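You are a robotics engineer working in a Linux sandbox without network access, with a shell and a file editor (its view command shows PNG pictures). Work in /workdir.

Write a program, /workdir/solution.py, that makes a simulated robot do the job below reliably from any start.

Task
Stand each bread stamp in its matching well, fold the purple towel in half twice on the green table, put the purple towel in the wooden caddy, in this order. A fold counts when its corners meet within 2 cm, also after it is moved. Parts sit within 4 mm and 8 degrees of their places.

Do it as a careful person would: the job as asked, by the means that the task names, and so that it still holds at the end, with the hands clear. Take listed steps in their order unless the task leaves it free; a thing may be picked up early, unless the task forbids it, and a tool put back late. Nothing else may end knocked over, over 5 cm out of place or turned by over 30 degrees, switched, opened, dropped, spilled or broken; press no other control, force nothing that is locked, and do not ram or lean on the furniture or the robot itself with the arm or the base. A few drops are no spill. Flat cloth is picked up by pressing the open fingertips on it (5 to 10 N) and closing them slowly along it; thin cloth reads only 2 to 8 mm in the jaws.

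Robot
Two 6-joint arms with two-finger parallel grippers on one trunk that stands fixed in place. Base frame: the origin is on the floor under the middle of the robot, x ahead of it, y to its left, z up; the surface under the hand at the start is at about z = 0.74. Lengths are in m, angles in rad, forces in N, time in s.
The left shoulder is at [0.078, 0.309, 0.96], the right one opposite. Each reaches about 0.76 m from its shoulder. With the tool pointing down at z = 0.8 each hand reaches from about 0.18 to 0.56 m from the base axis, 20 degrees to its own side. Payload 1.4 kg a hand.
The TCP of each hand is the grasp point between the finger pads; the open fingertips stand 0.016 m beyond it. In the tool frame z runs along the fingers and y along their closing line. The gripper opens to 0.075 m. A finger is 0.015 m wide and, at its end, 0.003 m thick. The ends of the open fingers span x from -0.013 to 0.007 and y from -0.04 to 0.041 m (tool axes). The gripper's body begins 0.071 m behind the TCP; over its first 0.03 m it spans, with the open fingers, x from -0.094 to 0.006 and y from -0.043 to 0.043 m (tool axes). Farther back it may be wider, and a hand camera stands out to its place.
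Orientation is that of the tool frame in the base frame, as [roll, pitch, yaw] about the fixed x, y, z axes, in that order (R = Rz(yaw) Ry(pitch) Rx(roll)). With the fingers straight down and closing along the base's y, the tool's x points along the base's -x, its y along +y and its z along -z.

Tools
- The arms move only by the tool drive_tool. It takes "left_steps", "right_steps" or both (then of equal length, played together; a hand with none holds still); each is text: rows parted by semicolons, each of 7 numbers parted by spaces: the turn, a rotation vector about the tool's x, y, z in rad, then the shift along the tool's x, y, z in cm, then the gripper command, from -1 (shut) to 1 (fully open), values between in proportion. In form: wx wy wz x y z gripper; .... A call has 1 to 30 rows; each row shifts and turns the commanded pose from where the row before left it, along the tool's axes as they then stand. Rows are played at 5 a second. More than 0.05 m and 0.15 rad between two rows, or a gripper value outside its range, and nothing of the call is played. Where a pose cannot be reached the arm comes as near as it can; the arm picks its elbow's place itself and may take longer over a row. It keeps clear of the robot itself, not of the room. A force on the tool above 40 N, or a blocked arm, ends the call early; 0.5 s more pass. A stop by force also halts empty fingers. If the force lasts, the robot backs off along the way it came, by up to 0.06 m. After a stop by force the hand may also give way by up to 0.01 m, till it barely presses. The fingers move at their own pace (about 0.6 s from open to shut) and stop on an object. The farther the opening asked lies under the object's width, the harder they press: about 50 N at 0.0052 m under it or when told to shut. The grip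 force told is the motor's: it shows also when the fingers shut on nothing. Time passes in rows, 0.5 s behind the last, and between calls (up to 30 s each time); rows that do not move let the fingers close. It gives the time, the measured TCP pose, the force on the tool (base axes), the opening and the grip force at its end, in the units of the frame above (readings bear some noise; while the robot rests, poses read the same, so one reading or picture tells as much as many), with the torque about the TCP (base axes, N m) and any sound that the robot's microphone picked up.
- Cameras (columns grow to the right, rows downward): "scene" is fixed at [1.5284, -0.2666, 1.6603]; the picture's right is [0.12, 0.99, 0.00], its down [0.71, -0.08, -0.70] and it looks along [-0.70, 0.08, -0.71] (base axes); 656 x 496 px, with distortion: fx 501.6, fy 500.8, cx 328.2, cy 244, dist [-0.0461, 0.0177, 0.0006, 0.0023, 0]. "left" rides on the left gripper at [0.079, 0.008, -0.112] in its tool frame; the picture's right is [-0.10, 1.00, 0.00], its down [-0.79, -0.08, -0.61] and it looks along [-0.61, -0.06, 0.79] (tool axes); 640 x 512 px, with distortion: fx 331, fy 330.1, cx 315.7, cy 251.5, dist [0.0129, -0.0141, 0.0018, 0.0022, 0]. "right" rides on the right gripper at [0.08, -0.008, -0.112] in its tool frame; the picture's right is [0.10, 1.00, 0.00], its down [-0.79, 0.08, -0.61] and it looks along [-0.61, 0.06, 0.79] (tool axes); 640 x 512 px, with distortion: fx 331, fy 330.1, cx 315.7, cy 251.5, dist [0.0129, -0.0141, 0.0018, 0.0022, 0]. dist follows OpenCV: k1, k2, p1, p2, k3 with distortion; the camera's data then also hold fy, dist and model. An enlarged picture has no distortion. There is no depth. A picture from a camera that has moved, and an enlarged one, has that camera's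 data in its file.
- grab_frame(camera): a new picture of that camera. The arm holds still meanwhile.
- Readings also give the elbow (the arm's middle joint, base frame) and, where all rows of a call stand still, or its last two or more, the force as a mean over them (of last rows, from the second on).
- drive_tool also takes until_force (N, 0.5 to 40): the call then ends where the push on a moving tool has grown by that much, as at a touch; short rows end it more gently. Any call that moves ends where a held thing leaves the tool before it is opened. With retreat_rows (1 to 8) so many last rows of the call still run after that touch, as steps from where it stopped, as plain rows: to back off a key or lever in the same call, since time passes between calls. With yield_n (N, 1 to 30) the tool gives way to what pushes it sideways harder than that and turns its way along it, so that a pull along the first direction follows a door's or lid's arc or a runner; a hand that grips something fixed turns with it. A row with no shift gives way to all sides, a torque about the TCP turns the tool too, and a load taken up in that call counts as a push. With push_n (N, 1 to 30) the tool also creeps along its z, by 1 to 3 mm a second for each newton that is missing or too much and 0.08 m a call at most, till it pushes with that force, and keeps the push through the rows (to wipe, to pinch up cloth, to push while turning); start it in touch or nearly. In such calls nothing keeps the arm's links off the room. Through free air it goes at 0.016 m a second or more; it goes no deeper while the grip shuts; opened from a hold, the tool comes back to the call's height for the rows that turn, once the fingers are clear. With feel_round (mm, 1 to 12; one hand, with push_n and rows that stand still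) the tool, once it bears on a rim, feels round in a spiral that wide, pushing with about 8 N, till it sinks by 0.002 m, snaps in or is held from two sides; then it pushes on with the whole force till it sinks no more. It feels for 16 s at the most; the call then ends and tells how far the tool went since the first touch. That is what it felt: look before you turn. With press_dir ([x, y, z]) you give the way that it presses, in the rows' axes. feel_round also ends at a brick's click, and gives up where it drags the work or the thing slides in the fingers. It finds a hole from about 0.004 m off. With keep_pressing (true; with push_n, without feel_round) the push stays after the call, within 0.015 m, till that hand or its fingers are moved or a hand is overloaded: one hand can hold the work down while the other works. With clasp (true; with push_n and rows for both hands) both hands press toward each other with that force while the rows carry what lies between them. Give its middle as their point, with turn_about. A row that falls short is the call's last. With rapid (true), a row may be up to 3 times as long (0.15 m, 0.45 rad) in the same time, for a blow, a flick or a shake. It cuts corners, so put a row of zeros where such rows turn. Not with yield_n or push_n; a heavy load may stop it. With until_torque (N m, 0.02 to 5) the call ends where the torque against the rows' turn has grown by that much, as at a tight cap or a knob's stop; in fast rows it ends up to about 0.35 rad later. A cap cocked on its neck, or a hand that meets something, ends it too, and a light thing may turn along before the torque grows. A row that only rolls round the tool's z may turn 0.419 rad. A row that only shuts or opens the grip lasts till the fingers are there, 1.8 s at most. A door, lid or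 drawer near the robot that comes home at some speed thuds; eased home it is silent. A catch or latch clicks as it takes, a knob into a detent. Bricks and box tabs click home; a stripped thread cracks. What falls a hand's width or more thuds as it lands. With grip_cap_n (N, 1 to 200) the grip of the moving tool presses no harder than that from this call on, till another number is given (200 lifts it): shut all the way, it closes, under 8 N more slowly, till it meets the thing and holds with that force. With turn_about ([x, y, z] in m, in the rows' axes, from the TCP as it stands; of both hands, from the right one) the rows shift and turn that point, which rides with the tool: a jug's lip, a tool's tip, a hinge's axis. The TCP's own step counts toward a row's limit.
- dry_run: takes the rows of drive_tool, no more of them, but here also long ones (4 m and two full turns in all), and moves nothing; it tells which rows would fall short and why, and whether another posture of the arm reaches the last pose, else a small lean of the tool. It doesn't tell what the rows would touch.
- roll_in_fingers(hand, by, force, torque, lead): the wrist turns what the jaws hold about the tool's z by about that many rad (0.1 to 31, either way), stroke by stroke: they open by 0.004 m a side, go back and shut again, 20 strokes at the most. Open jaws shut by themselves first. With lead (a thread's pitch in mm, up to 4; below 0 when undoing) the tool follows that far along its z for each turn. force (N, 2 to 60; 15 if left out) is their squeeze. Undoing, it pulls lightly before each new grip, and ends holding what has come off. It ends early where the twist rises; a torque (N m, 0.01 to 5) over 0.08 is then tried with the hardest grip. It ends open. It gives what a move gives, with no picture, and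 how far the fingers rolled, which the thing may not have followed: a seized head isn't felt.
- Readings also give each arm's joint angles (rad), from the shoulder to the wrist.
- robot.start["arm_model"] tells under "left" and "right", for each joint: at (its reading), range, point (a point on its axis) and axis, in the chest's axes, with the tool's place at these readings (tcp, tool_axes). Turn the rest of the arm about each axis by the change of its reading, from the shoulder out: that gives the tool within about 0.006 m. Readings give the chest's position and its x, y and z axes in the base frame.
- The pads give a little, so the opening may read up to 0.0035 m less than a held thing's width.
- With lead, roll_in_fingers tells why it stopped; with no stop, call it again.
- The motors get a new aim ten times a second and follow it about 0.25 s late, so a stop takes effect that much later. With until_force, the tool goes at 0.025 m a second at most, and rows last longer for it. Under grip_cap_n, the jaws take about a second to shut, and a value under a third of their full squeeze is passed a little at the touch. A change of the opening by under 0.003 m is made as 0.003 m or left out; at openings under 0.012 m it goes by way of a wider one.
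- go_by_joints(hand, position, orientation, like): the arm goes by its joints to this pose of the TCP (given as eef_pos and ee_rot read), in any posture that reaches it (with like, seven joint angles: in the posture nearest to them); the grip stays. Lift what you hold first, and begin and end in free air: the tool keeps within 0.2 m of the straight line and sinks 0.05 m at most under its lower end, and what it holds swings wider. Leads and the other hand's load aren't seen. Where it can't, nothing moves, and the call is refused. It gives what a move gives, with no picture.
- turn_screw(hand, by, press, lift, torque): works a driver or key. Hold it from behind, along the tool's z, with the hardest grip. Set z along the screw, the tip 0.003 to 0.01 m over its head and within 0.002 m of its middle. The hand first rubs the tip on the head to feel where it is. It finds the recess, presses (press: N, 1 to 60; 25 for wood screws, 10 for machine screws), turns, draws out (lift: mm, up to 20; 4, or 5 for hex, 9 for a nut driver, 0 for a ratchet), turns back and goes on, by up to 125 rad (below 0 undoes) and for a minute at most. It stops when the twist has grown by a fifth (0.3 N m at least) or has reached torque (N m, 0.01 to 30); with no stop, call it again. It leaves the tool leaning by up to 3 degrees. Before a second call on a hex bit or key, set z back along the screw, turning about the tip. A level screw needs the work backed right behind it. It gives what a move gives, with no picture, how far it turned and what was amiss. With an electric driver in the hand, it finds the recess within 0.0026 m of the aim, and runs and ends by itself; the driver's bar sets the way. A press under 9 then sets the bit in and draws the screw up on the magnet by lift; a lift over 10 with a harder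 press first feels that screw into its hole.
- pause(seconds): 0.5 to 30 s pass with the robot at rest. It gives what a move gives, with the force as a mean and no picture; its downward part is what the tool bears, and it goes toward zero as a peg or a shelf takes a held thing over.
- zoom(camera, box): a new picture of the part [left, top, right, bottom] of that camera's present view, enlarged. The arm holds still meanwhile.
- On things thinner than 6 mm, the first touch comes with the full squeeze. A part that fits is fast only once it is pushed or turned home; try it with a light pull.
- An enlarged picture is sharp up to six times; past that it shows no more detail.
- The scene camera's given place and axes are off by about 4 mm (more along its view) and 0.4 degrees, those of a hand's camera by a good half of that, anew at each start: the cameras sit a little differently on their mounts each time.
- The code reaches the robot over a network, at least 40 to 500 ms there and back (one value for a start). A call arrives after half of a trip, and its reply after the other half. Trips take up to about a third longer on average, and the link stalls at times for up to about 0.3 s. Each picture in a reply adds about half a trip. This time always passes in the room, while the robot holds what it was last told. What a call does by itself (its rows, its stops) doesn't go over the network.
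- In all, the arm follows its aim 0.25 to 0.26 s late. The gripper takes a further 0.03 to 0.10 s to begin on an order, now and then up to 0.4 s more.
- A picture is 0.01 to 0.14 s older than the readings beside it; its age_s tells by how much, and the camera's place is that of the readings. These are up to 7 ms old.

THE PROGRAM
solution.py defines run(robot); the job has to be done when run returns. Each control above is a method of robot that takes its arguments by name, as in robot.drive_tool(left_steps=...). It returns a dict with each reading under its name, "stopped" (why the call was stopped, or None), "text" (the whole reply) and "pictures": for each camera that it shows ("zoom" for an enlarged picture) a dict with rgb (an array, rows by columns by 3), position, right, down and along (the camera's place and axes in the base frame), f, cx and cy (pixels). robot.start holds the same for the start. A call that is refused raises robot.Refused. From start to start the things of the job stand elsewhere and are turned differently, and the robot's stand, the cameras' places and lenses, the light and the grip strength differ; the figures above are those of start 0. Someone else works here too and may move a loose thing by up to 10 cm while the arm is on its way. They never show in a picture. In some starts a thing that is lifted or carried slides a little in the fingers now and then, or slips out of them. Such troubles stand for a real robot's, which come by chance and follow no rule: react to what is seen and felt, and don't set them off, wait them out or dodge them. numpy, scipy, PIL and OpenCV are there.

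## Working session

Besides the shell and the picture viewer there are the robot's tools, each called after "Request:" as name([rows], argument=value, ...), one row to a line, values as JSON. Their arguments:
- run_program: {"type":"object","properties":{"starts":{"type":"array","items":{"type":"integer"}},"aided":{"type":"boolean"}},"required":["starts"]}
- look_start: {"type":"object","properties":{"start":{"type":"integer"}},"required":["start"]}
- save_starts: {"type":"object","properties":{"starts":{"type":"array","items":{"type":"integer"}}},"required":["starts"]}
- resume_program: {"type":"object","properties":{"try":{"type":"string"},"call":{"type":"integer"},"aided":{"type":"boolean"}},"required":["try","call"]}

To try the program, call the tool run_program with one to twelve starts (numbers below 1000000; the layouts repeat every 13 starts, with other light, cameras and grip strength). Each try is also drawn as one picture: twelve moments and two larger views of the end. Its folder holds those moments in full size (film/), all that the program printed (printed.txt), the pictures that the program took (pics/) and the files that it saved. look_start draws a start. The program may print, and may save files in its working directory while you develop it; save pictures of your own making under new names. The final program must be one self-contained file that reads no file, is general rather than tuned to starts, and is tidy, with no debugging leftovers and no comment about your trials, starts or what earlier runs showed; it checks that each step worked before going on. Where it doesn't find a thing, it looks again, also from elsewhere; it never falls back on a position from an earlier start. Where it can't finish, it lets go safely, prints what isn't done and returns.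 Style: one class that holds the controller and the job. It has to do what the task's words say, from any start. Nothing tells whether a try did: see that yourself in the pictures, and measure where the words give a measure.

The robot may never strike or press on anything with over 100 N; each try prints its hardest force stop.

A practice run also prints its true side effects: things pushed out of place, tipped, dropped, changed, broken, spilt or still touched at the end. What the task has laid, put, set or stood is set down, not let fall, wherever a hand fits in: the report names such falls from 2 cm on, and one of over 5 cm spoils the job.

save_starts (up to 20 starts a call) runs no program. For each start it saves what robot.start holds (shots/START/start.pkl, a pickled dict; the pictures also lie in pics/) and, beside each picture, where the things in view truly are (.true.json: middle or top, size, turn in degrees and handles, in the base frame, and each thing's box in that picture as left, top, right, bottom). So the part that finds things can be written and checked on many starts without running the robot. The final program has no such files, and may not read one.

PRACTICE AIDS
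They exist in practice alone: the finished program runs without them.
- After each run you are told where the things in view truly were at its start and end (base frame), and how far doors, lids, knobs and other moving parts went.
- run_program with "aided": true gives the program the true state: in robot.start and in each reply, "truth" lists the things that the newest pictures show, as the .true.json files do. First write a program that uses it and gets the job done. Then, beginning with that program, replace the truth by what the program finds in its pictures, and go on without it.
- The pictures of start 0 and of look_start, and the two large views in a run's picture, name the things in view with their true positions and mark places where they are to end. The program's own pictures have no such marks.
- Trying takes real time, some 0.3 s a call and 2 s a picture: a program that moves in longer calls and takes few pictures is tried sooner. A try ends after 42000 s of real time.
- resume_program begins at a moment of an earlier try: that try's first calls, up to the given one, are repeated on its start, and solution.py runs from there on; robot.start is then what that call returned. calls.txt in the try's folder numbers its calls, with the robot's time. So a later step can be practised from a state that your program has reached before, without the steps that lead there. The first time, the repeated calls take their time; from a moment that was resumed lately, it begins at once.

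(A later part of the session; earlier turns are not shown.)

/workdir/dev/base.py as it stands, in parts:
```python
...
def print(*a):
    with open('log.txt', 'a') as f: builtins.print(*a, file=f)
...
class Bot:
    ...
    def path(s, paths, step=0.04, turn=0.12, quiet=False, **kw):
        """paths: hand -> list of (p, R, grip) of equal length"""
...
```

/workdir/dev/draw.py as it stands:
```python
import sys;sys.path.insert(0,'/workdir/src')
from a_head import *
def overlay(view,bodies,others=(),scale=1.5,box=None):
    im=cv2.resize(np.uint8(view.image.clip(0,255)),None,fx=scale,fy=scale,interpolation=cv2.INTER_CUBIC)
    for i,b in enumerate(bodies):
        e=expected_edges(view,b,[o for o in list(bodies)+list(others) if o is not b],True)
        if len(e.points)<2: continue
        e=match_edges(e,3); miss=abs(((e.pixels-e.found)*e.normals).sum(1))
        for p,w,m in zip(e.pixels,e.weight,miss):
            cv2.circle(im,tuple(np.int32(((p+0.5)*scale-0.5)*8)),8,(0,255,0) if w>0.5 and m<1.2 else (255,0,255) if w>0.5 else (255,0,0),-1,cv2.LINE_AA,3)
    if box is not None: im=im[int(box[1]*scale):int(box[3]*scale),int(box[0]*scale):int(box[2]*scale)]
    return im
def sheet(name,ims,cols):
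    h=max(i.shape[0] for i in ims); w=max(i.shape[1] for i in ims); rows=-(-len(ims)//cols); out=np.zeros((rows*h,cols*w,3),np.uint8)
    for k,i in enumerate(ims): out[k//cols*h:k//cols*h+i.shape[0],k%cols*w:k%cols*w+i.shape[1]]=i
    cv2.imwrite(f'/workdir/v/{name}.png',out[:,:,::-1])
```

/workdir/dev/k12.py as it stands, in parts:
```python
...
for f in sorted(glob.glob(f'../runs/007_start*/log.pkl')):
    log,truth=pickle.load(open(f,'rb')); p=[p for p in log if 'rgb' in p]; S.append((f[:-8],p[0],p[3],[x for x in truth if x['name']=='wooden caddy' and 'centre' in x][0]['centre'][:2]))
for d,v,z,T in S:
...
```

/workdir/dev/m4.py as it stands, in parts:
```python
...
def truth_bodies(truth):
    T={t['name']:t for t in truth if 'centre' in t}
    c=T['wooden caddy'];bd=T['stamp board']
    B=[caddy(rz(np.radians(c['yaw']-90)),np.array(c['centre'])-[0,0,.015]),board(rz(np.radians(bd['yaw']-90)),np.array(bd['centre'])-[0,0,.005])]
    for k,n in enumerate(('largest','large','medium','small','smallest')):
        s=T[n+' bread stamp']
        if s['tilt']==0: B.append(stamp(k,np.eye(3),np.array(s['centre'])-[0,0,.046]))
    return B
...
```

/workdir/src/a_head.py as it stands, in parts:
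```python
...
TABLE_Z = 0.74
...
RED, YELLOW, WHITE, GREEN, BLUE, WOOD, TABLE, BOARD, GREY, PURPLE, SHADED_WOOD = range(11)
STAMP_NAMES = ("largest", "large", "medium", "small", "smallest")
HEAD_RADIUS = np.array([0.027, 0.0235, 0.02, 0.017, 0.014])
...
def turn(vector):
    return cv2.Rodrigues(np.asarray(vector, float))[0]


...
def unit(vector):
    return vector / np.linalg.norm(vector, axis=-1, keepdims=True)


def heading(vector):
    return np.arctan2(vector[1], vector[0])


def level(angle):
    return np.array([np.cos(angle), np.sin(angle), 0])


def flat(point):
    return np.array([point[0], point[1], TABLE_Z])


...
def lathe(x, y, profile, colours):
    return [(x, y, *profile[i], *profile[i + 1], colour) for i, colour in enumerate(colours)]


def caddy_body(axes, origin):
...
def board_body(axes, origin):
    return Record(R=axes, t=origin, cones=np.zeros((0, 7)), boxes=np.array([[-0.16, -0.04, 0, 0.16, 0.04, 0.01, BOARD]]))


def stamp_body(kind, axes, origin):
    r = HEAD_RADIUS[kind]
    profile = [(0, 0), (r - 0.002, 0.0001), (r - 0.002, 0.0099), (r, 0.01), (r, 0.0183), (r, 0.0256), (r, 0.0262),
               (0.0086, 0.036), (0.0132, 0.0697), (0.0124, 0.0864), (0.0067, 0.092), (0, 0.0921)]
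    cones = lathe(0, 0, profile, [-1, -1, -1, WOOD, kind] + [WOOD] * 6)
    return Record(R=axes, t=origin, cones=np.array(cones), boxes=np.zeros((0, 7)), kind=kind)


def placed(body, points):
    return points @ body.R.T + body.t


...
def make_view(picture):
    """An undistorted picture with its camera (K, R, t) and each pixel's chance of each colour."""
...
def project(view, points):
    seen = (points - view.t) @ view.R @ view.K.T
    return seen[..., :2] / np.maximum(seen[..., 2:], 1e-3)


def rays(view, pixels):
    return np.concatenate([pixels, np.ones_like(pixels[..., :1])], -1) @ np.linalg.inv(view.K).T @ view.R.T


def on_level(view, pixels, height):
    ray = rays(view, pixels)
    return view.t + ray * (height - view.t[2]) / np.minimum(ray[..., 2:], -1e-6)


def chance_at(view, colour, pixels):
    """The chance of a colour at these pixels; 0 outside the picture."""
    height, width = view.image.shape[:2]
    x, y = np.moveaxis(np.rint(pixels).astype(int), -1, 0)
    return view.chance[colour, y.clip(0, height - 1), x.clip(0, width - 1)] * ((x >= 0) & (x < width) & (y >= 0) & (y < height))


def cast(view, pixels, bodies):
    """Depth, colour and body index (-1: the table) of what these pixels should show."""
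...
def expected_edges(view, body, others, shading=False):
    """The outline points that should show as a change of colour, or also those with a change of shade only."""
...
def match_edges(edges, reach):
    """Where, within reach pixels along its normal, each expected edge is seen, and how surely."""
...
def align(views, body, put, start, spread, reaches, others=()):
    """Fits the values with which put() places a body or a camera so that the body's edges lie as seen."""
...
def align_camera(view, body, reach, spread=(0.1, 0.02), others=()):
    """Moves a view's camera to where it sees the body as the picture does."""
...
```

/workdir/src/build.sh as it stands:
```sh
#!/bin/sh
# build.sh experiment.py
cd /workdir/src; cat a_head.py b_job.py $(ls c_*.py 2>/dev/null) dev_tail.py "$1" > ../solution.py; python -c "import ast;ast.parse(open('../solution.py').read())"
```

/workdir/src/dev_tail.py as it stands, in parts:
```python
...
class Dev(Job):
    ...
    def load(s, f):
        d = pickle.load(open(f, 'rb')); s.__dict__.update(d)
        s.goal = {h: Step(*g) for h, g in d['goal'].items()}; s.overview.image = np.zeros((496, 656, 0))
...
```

```bash
cd /workdir/src; cat > a_stamps.py <<'E'


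# ---------------------------------------------------------------- finding the stamps

def axes_along(way):
    """The least turn that takes z to this direction."""
    normal = np.cross(Z, way)
    return turn(normal / (np.linalg.norm(normal) + 1e-12) * np.arccos(np.clip(way[2], -1, 1)))


def lowest_point(kind, ways):
    """How far above its origin a stamp ends downward, for these directions from its head to its handle."""
    radius, along = stamp_profile(kind).T
    return (along * ways[..., 2:] - radius * np.hypot(ways[..., :1], ways[..., 1:2])).min(-1)


def resting_way(kind, angle):
    """The direction from head to handle of a stamp that lies flat."""
    return unit(level(angle) - (HEAD_RADIUS[kind] - 0.0124) / 0.06 * Z)


def stamp_likeness(views, kind, origins, ways):
    """How well the views' colours suit a stamp at each of these origins and directions."""
    r, total = HEAD_RADIUS[kind], 0
    band = np.array([[0.022, r * np.sin(angle), r * np.cos(angle)] for angle in np.linspace(-1, 1, 5)])
    wood = np.array([[0.031, 0, 0.6 * r], [0.045, 0, 0], [0.06, 0, 0], [0.075, 0.008, 0], [0.075, -0.008, 0], [0.087, 0, 0]])
    beside = np.array([[0.055, 0.017, 0], [0.055, -0.017, 0], [0.08, 0.018, 0], [0.08, -0.018, 0], [0.102, 0, 0],
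                       [0.02, r + 0.005, 0], [0.02, -r - 0.005, 0]])
    for view in views:
        side = unit(np.cross(ways, view.t - origins))
        frames = np.stack([ways, side, np.cross(side, ways)], 1)
        banded, wooden, clear = (project(view, origins[:, None] + points @ frames) for points in (band, wood, beside))
        banded = (chance_at(view, kind, banded).mean(1) - 0.5 * chance_at(view, kind, np.hstack([wooden[:, 1:], clear])).mean(1)).clip(0)
        wooden = (chance_at(view, WOOD, wooden) + 0.5 * chance_at(view, YELLOW, wooden) - 0.3 * chance_at(view, BOARD, wooden)).clip(0, 1)
        total += (0.1 + banded) * wooden.mean(1) ** 2 * (1.3 - chance_at(view, WOOD, clear).mean(1))
    return total


def stamp_guesses(views, kind, others, bounds):
    """Likely poses of a stamp: its band is put on pixels of its colour, and its handle every way that it can rest."""
    ways = [Z] + [resting_way(kind, angle) for angle in np.arange(0, 6.2, 0.2)]
    ways = np.array(ways + [turn(tilt * level(angle)) @ Z for tilt in (0.35, 1.3, 1.9) for angle in np.arange(0, 6.2, 0.4 / np.sin(tilt))])
    random, origins, guesses = np.random.default_rng(0), [], []
    for view in views:
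        pixels = np.argwhere(cv2.blur(view.chance[kind], (3, 3)) > 0.4)[:, ::-1].astype(float)
        points = on_level(view, pixels, TABLE_Z + 0.03)
        pixels = random.permutation(pixels[((points > bounds[0]) & (points < bounds[1]))[:, :2].all(1)])[:3000]
        _, colour, owner = cast(view, pixels, others)
        pixels = pixels[(colour != kind) & ~np.isin(owner, [i for i, body in enumerate(others) if not len(body.boxes)])][:150]
        sight = unit(rays(view, pixels))[:, None]
        front = 0.022 * ways + HEAD_RADIUS[kind] * unit(np.cross(ways, np.cross(ways, sight)))
        for floor in TABLE_Z + np.array([0, 0.01]):
            depth = (floor - lowest_point(kind, ways) + front[..., 2] - view.t[2]) / sight[..., 2]
            origins.append((view.t + depth[..., None] * sight - front).reshape(-1, 3))
    origins = np.vstack(origins)
    ways = np.tile(ways, (len(origins) // len(ways), 1))
    scores = stamp_likeness(views, kind, origins, ways)
    while len(guesses) < 4 and scores.max(initial=0) > 0.3 * max([score for score, _ in guesses], default=0.05):
        origin, way = origins[scores.argmax()], ways[scores.argmax()]
        guesses.append((scores.max(), stamp_body(kind, axes_along(way), origin)))
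        scores *= (np.linalg.norm(origins - origin, axis=1) > 0.012) | (ways @ way < 0.95)
    return [stamp for _, stamp in guesses]


def align_stamp(views, stamp, others, reaches, spread=(0.005, 0.005, 0.003, 0.1, 0.1)):
    """Moves a stamp to where the views show it; returns the share of its outline that is seen there."""
    axes, middle = stamp.R, placed(stamp, 0.05 * Z)

    def put(values):
        stamp.R = axes @ turn([values[3], values[4], 0])
        stamp.t = middle + values[:3] - 0.05 * stamp.R[:, 2]

    return align(views, stamp, put, np.zeros(5), np.array(spread), reaches, others)


def find_stamp(views, kind, others, bounds):
    """The stamp of this kind as the views show it, or None."""
    fits = []
    for stamp in stamp_guesses(views, kind, others, bounds):
        fit = align_stamp(views, stamp, others, (6, 4, 2))
        fits.append((fit.share * stamp_likeness(views, kind, stamp.t[None], stamp.R[None, :, 2])[0], fit.share, stamp))
    return max(fits, key=lambda fit: fit[0], default=(0, 0, None))
E
python - <<'E'
s=open('/workdir/src/a_head.py').read()
old=s[s.index('def stamp_body('):s.index('def placed(')]
new='''def stamp_profile(kind):
    """Radius and height along a stamp, from the ends of its pins to the end of its handle."""
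    r = HEAD_RADIUS[kind]
    return np.array([(0, 0), (r - 0.002, 0.0001), (r - 0.002, 0.0099), (r, 0.01), (r, 0.0183), (r, 0.0256), (r, 0.0262),
                     (0.0086, 0.036), (0.0132, 0.0697), (0.0124, 0.0864), (0.0067, 0.092), (0, 0.0921)])


def stamp_body(kind, axes, origin):
    cones = lathe(0, 0, stamp_profile(kind), [-1, -1, -1, WOOD, kind] + [WOOD] * 6)
    return Record(R=axes, t=origin, cones=np.array(cones), boxes=np.zeros((0, 7)), kind=kind)


'''
open('/workdir/src/a_head.py','w').write(s.replace(old,new))
E
sed -i 's/cat a_head.py b_job.py/cat a_head.py a_stamps.py b_job.py/' build.sh
cd ../dev; cat > lib.py <<'E'
import numpy as np, pickle, glob, time, sys
exec(open('/workdir/src/a_head.py').read() + open('/workdir/src/a_stamps.py').read())
from draw import sheet
np.set_printoptions(precision=4, suppress=True, linewidth=170)
def true_stamp(t, off=0):
    k = STAMP_NAMES.index(t['name'].split()[0]); a, tl = np.radians(t['yaw'] + 90), np.radians(t['tilt'])
    way = np.sin(tl) * level(a) + np.cos(tl) * Z
    return stamp_body(k, axes_along(way), np.array(t['centre']) + off - 0.046 * way)
def true_things(truth, off=0):
    T = {t['name']: t for t in (truth.values() if isinstance(truth, dict) else truth) if 'centre' in t}
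    c, b = T['wooden caddy'], T['stamp board']
    st = {s.kind: s for s in [true_stamp(t, off) for n, t in T.items() if 'bread' in n]}
    return (caddy_body(turn(np.radians(c['yaw'] - 90) * Z), flat(np.array(c['centre']) + off)), board_body(turn(np.radians(b['yaw'] - 90) * Z), flat(np.array(b['centre']) + off)), st)
def overlay(view,bodies,others=(),scale=1.5,box=None):
    im=cv2.resize(np.uint8(view.image.clip(0,255)),None,fx=scale,fy=scale,interpolation=cv2.INTER_CUBIC)
    for i,b in enumerate(bodies):
        e=expected_edges(view,b,[o for o in list(bodies)+list(others) if o is not b],True)
        if len(e.points)<2: continue
        e=match_edges(e,3); miss=abs(((e.pixels-e.found)*e.normals).sum(1))
        for p,w,m in zip(e.pixels,e.weight,miss):
            cv2.circle(im,tuple(np.int32(((p+0.5)*scale-0.5)*8)),8,(0,255,0) if w>0.5 and m<1.2 else (255,0,255) if w>0.5 else (255,0,0),-1,cv2.LINE_AA,3)
    if box is not None: im=im[int(box[1]*scale):int(box[3]*scale),int(box[0]*scale):int(box[2]*scale)]
    return im
def miss(a, b): return ((placed(a, 0.046 * Z) - placed(b, 0.046 * Z)) * 1000).round(1), round(np.degrees(np.arccos(min(1, a.R[:, 2] @ b.R[:, 2]))), 1)
E
cat > s3.py <<'E'
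from lib import *
import os
if not os.path.exists('v007.pkl'):
    out=[]
    for f in sorted(glob.glob('../runs/007_start*/log.pkl')):
        log,truth=pickle.load(open(f,'rb')); pics=[p for p in log if 'rgb' in p]
        caddy,board,st=true_things(truth); views=[]
        for i in (3,6,7,8):
            v=make_view(pics[i]); fit=align_camera(v,caddy,50,(0.1,0.02) if i>3 else (0.01,0.012)); views.append((pics[i],v.R,v.t,fit.share))
        out.append((f.split('/')[2],views,truth))
    pickle.dump(out,open('v007.pkl','wb'))
for name,vs,truth in pickle.load(open('v007.pkl','rb')):
    caddy,board,st=true_things(truth); views=[]
    for p,R,t,sh in vs[:2]:
        v=make_view(p); v.R,v.t=R,t; views.append(v)
    others=[caddy,board]; t0=time.time(); print(name,[round(x[3],2) for x in vs])
    for k in (RED,BLUE,GREEN,WHITE,YELLOW):
        sc,share,s=find_stamp(views,k,others,(np.array([0.27,-0.1,0]),np.array([0.9,caddy.t[1]+0.47,0])))
        if s is None: print('  none',k); continue
        others.append(s); print('  ',k,'%.2f %.2f'%(sc,share),*miss(s,st[k]),'lying' if st[k].R[2,2]<0.5 else '')
    print('  time',time.time()-t0)
E
python s3.py
```

```text
007_start0 [np.float64(0.97), np.float64(0.69), np.float64(0.86), np.float64(0.84)]
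   0 1.01 0.81 [-0.4  1.1 -1.6] 0.7 
   4 0.51 0.76 [-0.3  1.  -1.2] 0.6 
   3 1.21 0.93 [ 0.   1.  -1.7] 0.6 
   2 0.37 0.49 [ 134.9 -241.6    3.6] 84.3 lying
   1 0.84 0.82 [-0.5  1.1 -1.3] 0.6 
  time 1.623885154724121
007_start10 [np.float64(0.96), np.float64(0.75), np.float64(0.86), np.float64(0.82)]
   0 1.56 0.94 [ 0.7  0.3 -1.4] 21.1 
   4 0.65 0.90 [ 1.3  0.  -1.2] 3.4 lying
   3 1.31 0.98 [ 1.   0.4 -1.8] 1.3 
   2 0.30 0.42 [ 130.2 -251.7    6.9] 102.1 lying
   1 0.84 0.87 [-0.2  0.6 -1.6] 0.4 
  time 1.8396742343902588
007_start11 [np.float64(0.98), np.float64(0.74), np.float64(0.86), np.float64(0.79)]
   0 0.54 0.74 [ 0.6 -0.4 -0.9] 0.9 
   4 0.48 0.73 [ 1.6 -0.3  0.2] 0.6 
   3 0.65 0.71 [ 1.5 -0.2 -1.5] 171.5 lying
   2 0.24 0.47 [ 134.4 -124.6  -33.2] 104.8 
   1 1.01 0.85 [-0.   0.6 -1.4] 0.3 
  time 1.726989507675171
007_start12 [np.float64(0.95), np.float64(0.77), np.float64(0.91), np.float64(0.9)]
   0 1.60 0.94 [ 0.1  0.5 -1.1] 0.6 
   4 0.65 0.78 [ 0.6  0.3 -1.2] 0.2 
   3 2.09 0.90 [ 0.9  0.2 -0.6] 3.2 lying
   2 1.27 0.96 [-0.2  0.1 -0.6] 12.1 lying
   1 1.27 0.92 [ 0.3  0.5 -1. ] 0.1 
  time 1.689697504043579
007_start19 [np.float64(0.88), np.float64(0.76), np.float64(0.89), np.float64(0.91)]
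   0 0.43 0.42 [-185.1 -164.9  -20.4] 90.3 
   4 0.11 0.24 [130.2 -88.9 -24.9] 69.7 
   3 1.06 0.77 [-0.6  0.3 -1.3] 4.3 lying
   2 0.31 0.31 [  33.9 -218.8    1.5] 164.2 lying
   1 0.75 0.72 [ 0.1  0.4 -1.8] 0.0 
  time 1.7043542861938477
007_start2 [np.float64(0.96), np.float64(0.63), np.float64(0.86), np.float64(0.74)]
   0 0.37 0.46 [-165.4 -128.9  -10.2] 71.6 
   4 0.41 0.85 [ 0.3 -0.2 -2.3] 1.8 
   3 1.10 0.84 [ 0.   0.7 -2.1] 0.4 
   2 0.37 0.60 [ 162.2 -132.7  -39.2] 96.3 
   1 1.95 0.96 [-0.6  0.  -2.2] 2.0 lying
  time 1.6243276596069336
007_start3 [np.float64(0.98), np.float64(0.75), np.float64(0.83), np.float64(0.71)]
   0 0.95 0.76 [ 0.1  0.3 -1.3] 0.1 
   4 1.02 0.85 [-0.   0.8 -1.5] 0.2 
   3 1.20 0.83 [ 0.1 -0.  -1.5] 1.0 
   2 0.36 0.61 [ 102.5 -108.5  -27.8] 74.8 
   1 0.80 0.77 [-0.2  0.7 -1.4] 0.4 
  time 1.6963257789611816
007_start4 [np.float64(0.94), np.float64(0.71), np.float64(0.91), np.float64(0.87)]
   0 0.96 0.78 [ 0.4  0.8 -1.1] 0.2 
   4 0.53 0.65 [ 0.1  0.8 -1.2] 0.3 
   3 2.31 0.98 [ 0.4  1.2 -1.5] 0.2 
   2 0.32 0.50 [ 136.7 -122.8   -0.7] 16.8 
   1 0.63 0.61 [ 0.1  0.8 -1. ] 0.1 
  time 1.7090950012207031
007_start5 [np.float64(0.78), np.float64(0.73), np.float64(0.87), np.float64(0.66)]
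   0 0.76 0.79 [ 0.3  0.2 -1.8] 0.2 
   4 0.26 0.50 [-2.8  0.4 -4.3] 3.3 
   3 1.08 0.88 [ 0.5 -0.8 -0.7] 20.8 lying
   2 0.27 0.43 [ 148.1 -110.4    6.1] 32.8 
   1 0.46 0.59 [-0.2  0.  -1.6] 0.6 
  time 1.678227424621582
007_start6 [np.float64(0.9), np.float64(0.77), np.float64(0.89), np.float64(0.92)]
   0 1.72 0.91 [ 0.2 -0.2 -1.2] 19.9 
   4 0.24 0.40 [ 113.1 -117.1  -28.2] 111.3 
   3 1.46 0.82 [-0.5  0.2 -1.3] 4.3 lying
   2 0.99 0.74 [ 0.9 -2.4  0.2] 13.1 lying
   1 0.46 0.49 [  28.2 -110.4  -35.2] 107.5 
  time 1.6155109405517578
007_start7 [np.float64(0.92), np.float64(0.72), np.float64(0.88), np.float64(0.81)]
   0 1.01 0.82 [ 1.   0.  -1.1] 0.2 
   4 0.68 0.76 [ 0.9  0.2 -0.8] 0.1 
   3 0.82 0.74 [ 1.5  0.4 -1.1] 1.6 lying
   2 0.87 0.67 [ 0.2  0.6 -1.9] 0.4 
   1 1.11 0.75 [ 0.8  0.3 -1.2] 0.8 
  time 1.6294209957122803
007_start8 [np.float64(0.97), np.float64(0.73), np.float64(0.84), np.float64(0.87)]
   0 0.85 0.80 [ 0.2  0.3 -1.1] 0.1 
   4 0.66 0.73 [ 0.   0.9 -1. ] 0.8 
   3 1.49 0.93 [ 0.4  0.6 -1.1] 0.9 
   2 0.32 0.53 [ 126.1 -151.8   -1.2] 19.1 
   1 1.07 0.90 [-0.2  0.8 -1.3] 0.2 
  time 1.6138155460357666
```

```bash
cd /workdir/src; python - <<'E'
s=open('a_stamps.py').read()
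old=s[s.index('def stamp_guesses'):s.index('def align_stamp')]
new='''def stamp_guesses(views, kind, others, allowed):
    """Likely poses of a stamp: its band is put on streaks of its colour, and its handle every way that it can rest."""
    ways = [Z] + [resting_way(kind, angle) for angle in np.arange(0, 6.2, 0.2)]
    ways = np.array(ways + [turn(tilt * level(angle)) @ Z for tilt in (0.35, 1.3, 1.9) for angle in np.arange(0, 6.2, 0.4 / np.sin(tilt))])
    origins, guesses = [], []
    for view in views:
        streak = (cv2.blur(view.chance[kind], (3, 3)) - cv2.blur(view.chance[kind], (17, 17)))[::2, ::2]
        pixels = 2.0 * np.argwhere(streak > 0.12)[np.argsort(-streak[streak > 0.12]), ::-1]
        pixels = pixels[allowed(on_level(view, pixels, TABLE_Z + 0.025))]
        _, colour, owner = cast(view, pixels, others)
        pixels = pixels[(colour != kind) & ~np.isin(owner, [i for i, body in enumerate(others) if not len(body.boxes)])][:300]
        sight = unit(rays(view, pixels))[:, None]
        front = 0.022 * ways + HEAD_RADIUS[kind] * unit(np.cross(ways, np.cross(ways, sight)))
        for floor in TABLE_Z + np.array([0, 0.01]):
            depth = (floor - lowest_point(kind, ways) + front[..., 2] - view.t[2]) / sight[..., 2]
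            origins.append((view.t + depth[..., None] * sight - front).reshape(-1, 3))
    origins = np.vstack(origins)
    ways = np.tile(ways, (len(origins) // len(ways), 1))
    scores = stamp_likeness(views, kind, origins, ways) * allowed(origins + 0.06 * ways) * np.where(ways[:, 2] == 1, 1.2, 1)
    while len(guesses) < 6 and scores.max(initial=0) > 0.3 * max([score for score, _ in guesses], default=0.05):
        origin, way = origins[scores.argmax()], ways[scores.argmax()]
        guesses.append((scores.max(), stamp_body(kind, axes_along(way), origin)))
        scores *= (np.linalg.norm(origins - origin, axis=1) > 0.012) | (ways @ way < 0.95)
    return [stamp for _, stamp in guesses]


'''
s=s.replace(old,new).replace('others, bounds','others, allowed')
open('a_stamps.py','w').write(s)
E
cd ../dev; python - <<'E'
s=open('s3.py').read()
s=s.replace("(np.array([0.27,-0.1,0]),np.array([0.9,caddy.t[1]+0.47,0]))","lambda P:(P[:,0]>caddy.t[0]-0.22)&(P[:,0]<0.9)&(P[:,1]<caddy.t[1]+0.47)&(P[:,1]>-0.1)&(abs(P-caddy.t)[:,:2].max(1)>0.145)").replace("[round(x[3],2) for x in vs]","")
s=s.replace("print('  ',k,'%.2f %.2f'%(sc,share),*miss(s,st[k]),'lying' if st[k].R[2,2]<0.5 else '')","m=miss(s,st[k]); print('  ',k,'%.2f %.2f'%(sc,share),'%.1f'%np.linalg.norm(m[0]),m[1],'L%d'%np.degrees(heading(s.R[:,2])) if st[k].R[2,2]<0.5 else '',end=' |')").replace("print(name,)","print(name,end='')")
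open('s3.py','w').write(s)
E
python s3.py
```

```text
007_start0   0 1.05 0.84 1.8 0.6  |   4 0.53 0.75 1.5 2.0  |   3 1.23 0.95 1.8 1.4  |   2 0.44 0.58 0.6 163.5 L100 |   1 0.85 0.83 1.8 0.3  |  time 2.4485087394714355
007_start10   0 1.58 0.94 1.5 21.1  |   4 0.65 0.89 1.9 3.4 L7 |   3 1.28 0.96 2.1 0.8  |   2 0.16 0.56 0.7 132.4 L107 |   1 0.85 0.87 1.6 0.3  |  time 2.4037623405456543
007_start11   0 0.57 0.75 1.2 0.5  |   4 0.50 0.76 1.9 1.2  |   3 0.66 0.73 2.7 172.0 L94 |   2 0.52 0.73 2.1 0.3  |   1 1.01 0.85 1.4 0.3  |  time 2.24428391456604
007_start12   0 1.59 0.94 1.2 0.6  |   4 0.67 0.79 1.8 0.7  |   3 2.09 0.90 1.1 3.2 L78 |   2 1.30 0.96 0.4 12.1 L81 |   1 1.29 0.93 1.4 0.1  |  time 2.130009651184082
007_start19   0 1.25 0.90 1.5 19.6  |   4 0.27 0.72 2.1 0.3  |   3 1.11 0.77 1.1 4.5 L-25 |   2 0.58 0.83 1.1 9.8 L86 |   1 0.82 0.78 1.9 0.1  |  time 2.268203020095825
007_start2   0 0.58 0.75 2.1 0.8  |   4 0.49 0.83 1.9 0.3  |   3 1.20 0.91 2.2 0.4  |   2 0.25 0.64 3.2 2.7  |   1 1.90 0.94 2.2 2.1 L94 |  time 2.4337124824523926
007_start3   0 0.93 0.74 1.3 0.1  |   4 1.02 0.85 1.7 0.1  |   3 1.19 0.83 1.3 0.5  |   2 0.80 0.86 1.3 1.0  |   1 0.80 0.77 1.6 0.4  |  time 2.310744285583496
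007_start4   0 0.96 0.78 1.4 0.2  |   4 0.52 0.64 1.5 0.2  |   3 2.32 0.98 1.9 0.6  |   2 0.28 0.45 1.6 0.9  |   1 0.75 0.73 1.3 0.1  |  time 2.4683406352996826
007_start5   0 0.75 0.79 1.7 1.1  |   4 0.31 0.55 1.7 1.0  |   3 1.09 0.87 1.1 21.0 L3 |   2 0.26 0.48 194.5 16.6  |   1 0.42 0.54 1.7 0.4  |  time 2.384305238723755
007_start6   0 1.72 0.91 1.1 20.0  |   4 0.16 0.54 3.6 1.3  |   3 1.49 0.84 1.3 4.3 L-25 |   2 1.28 0.94 1.2 9.7 L86 |   1 0.46 0.75 2.4 1.6  |  time 2.281660318374634
007_start7   0 1.02 0.83 1.4 0.7  |   4 0.71 0.77 1.2 0.2  |   3 0.82 0.74 1.9 1.6 L87 |   2 0.84 0.65 2.0 0.5  |   1 1.13 0.76 1.4 0.5  |  time 2.7210371494293213
007_start8   0 0.88 0.81 1.1 0.2  |   4 0.71 0.76 2.1 1.4  |   3 1.48 0.92 1.6 1.0  |   2 0.81 0.76 1.9 0.4  |   1 1.16 0.93 1.8 0.7  |  time 2.357241630554199
```

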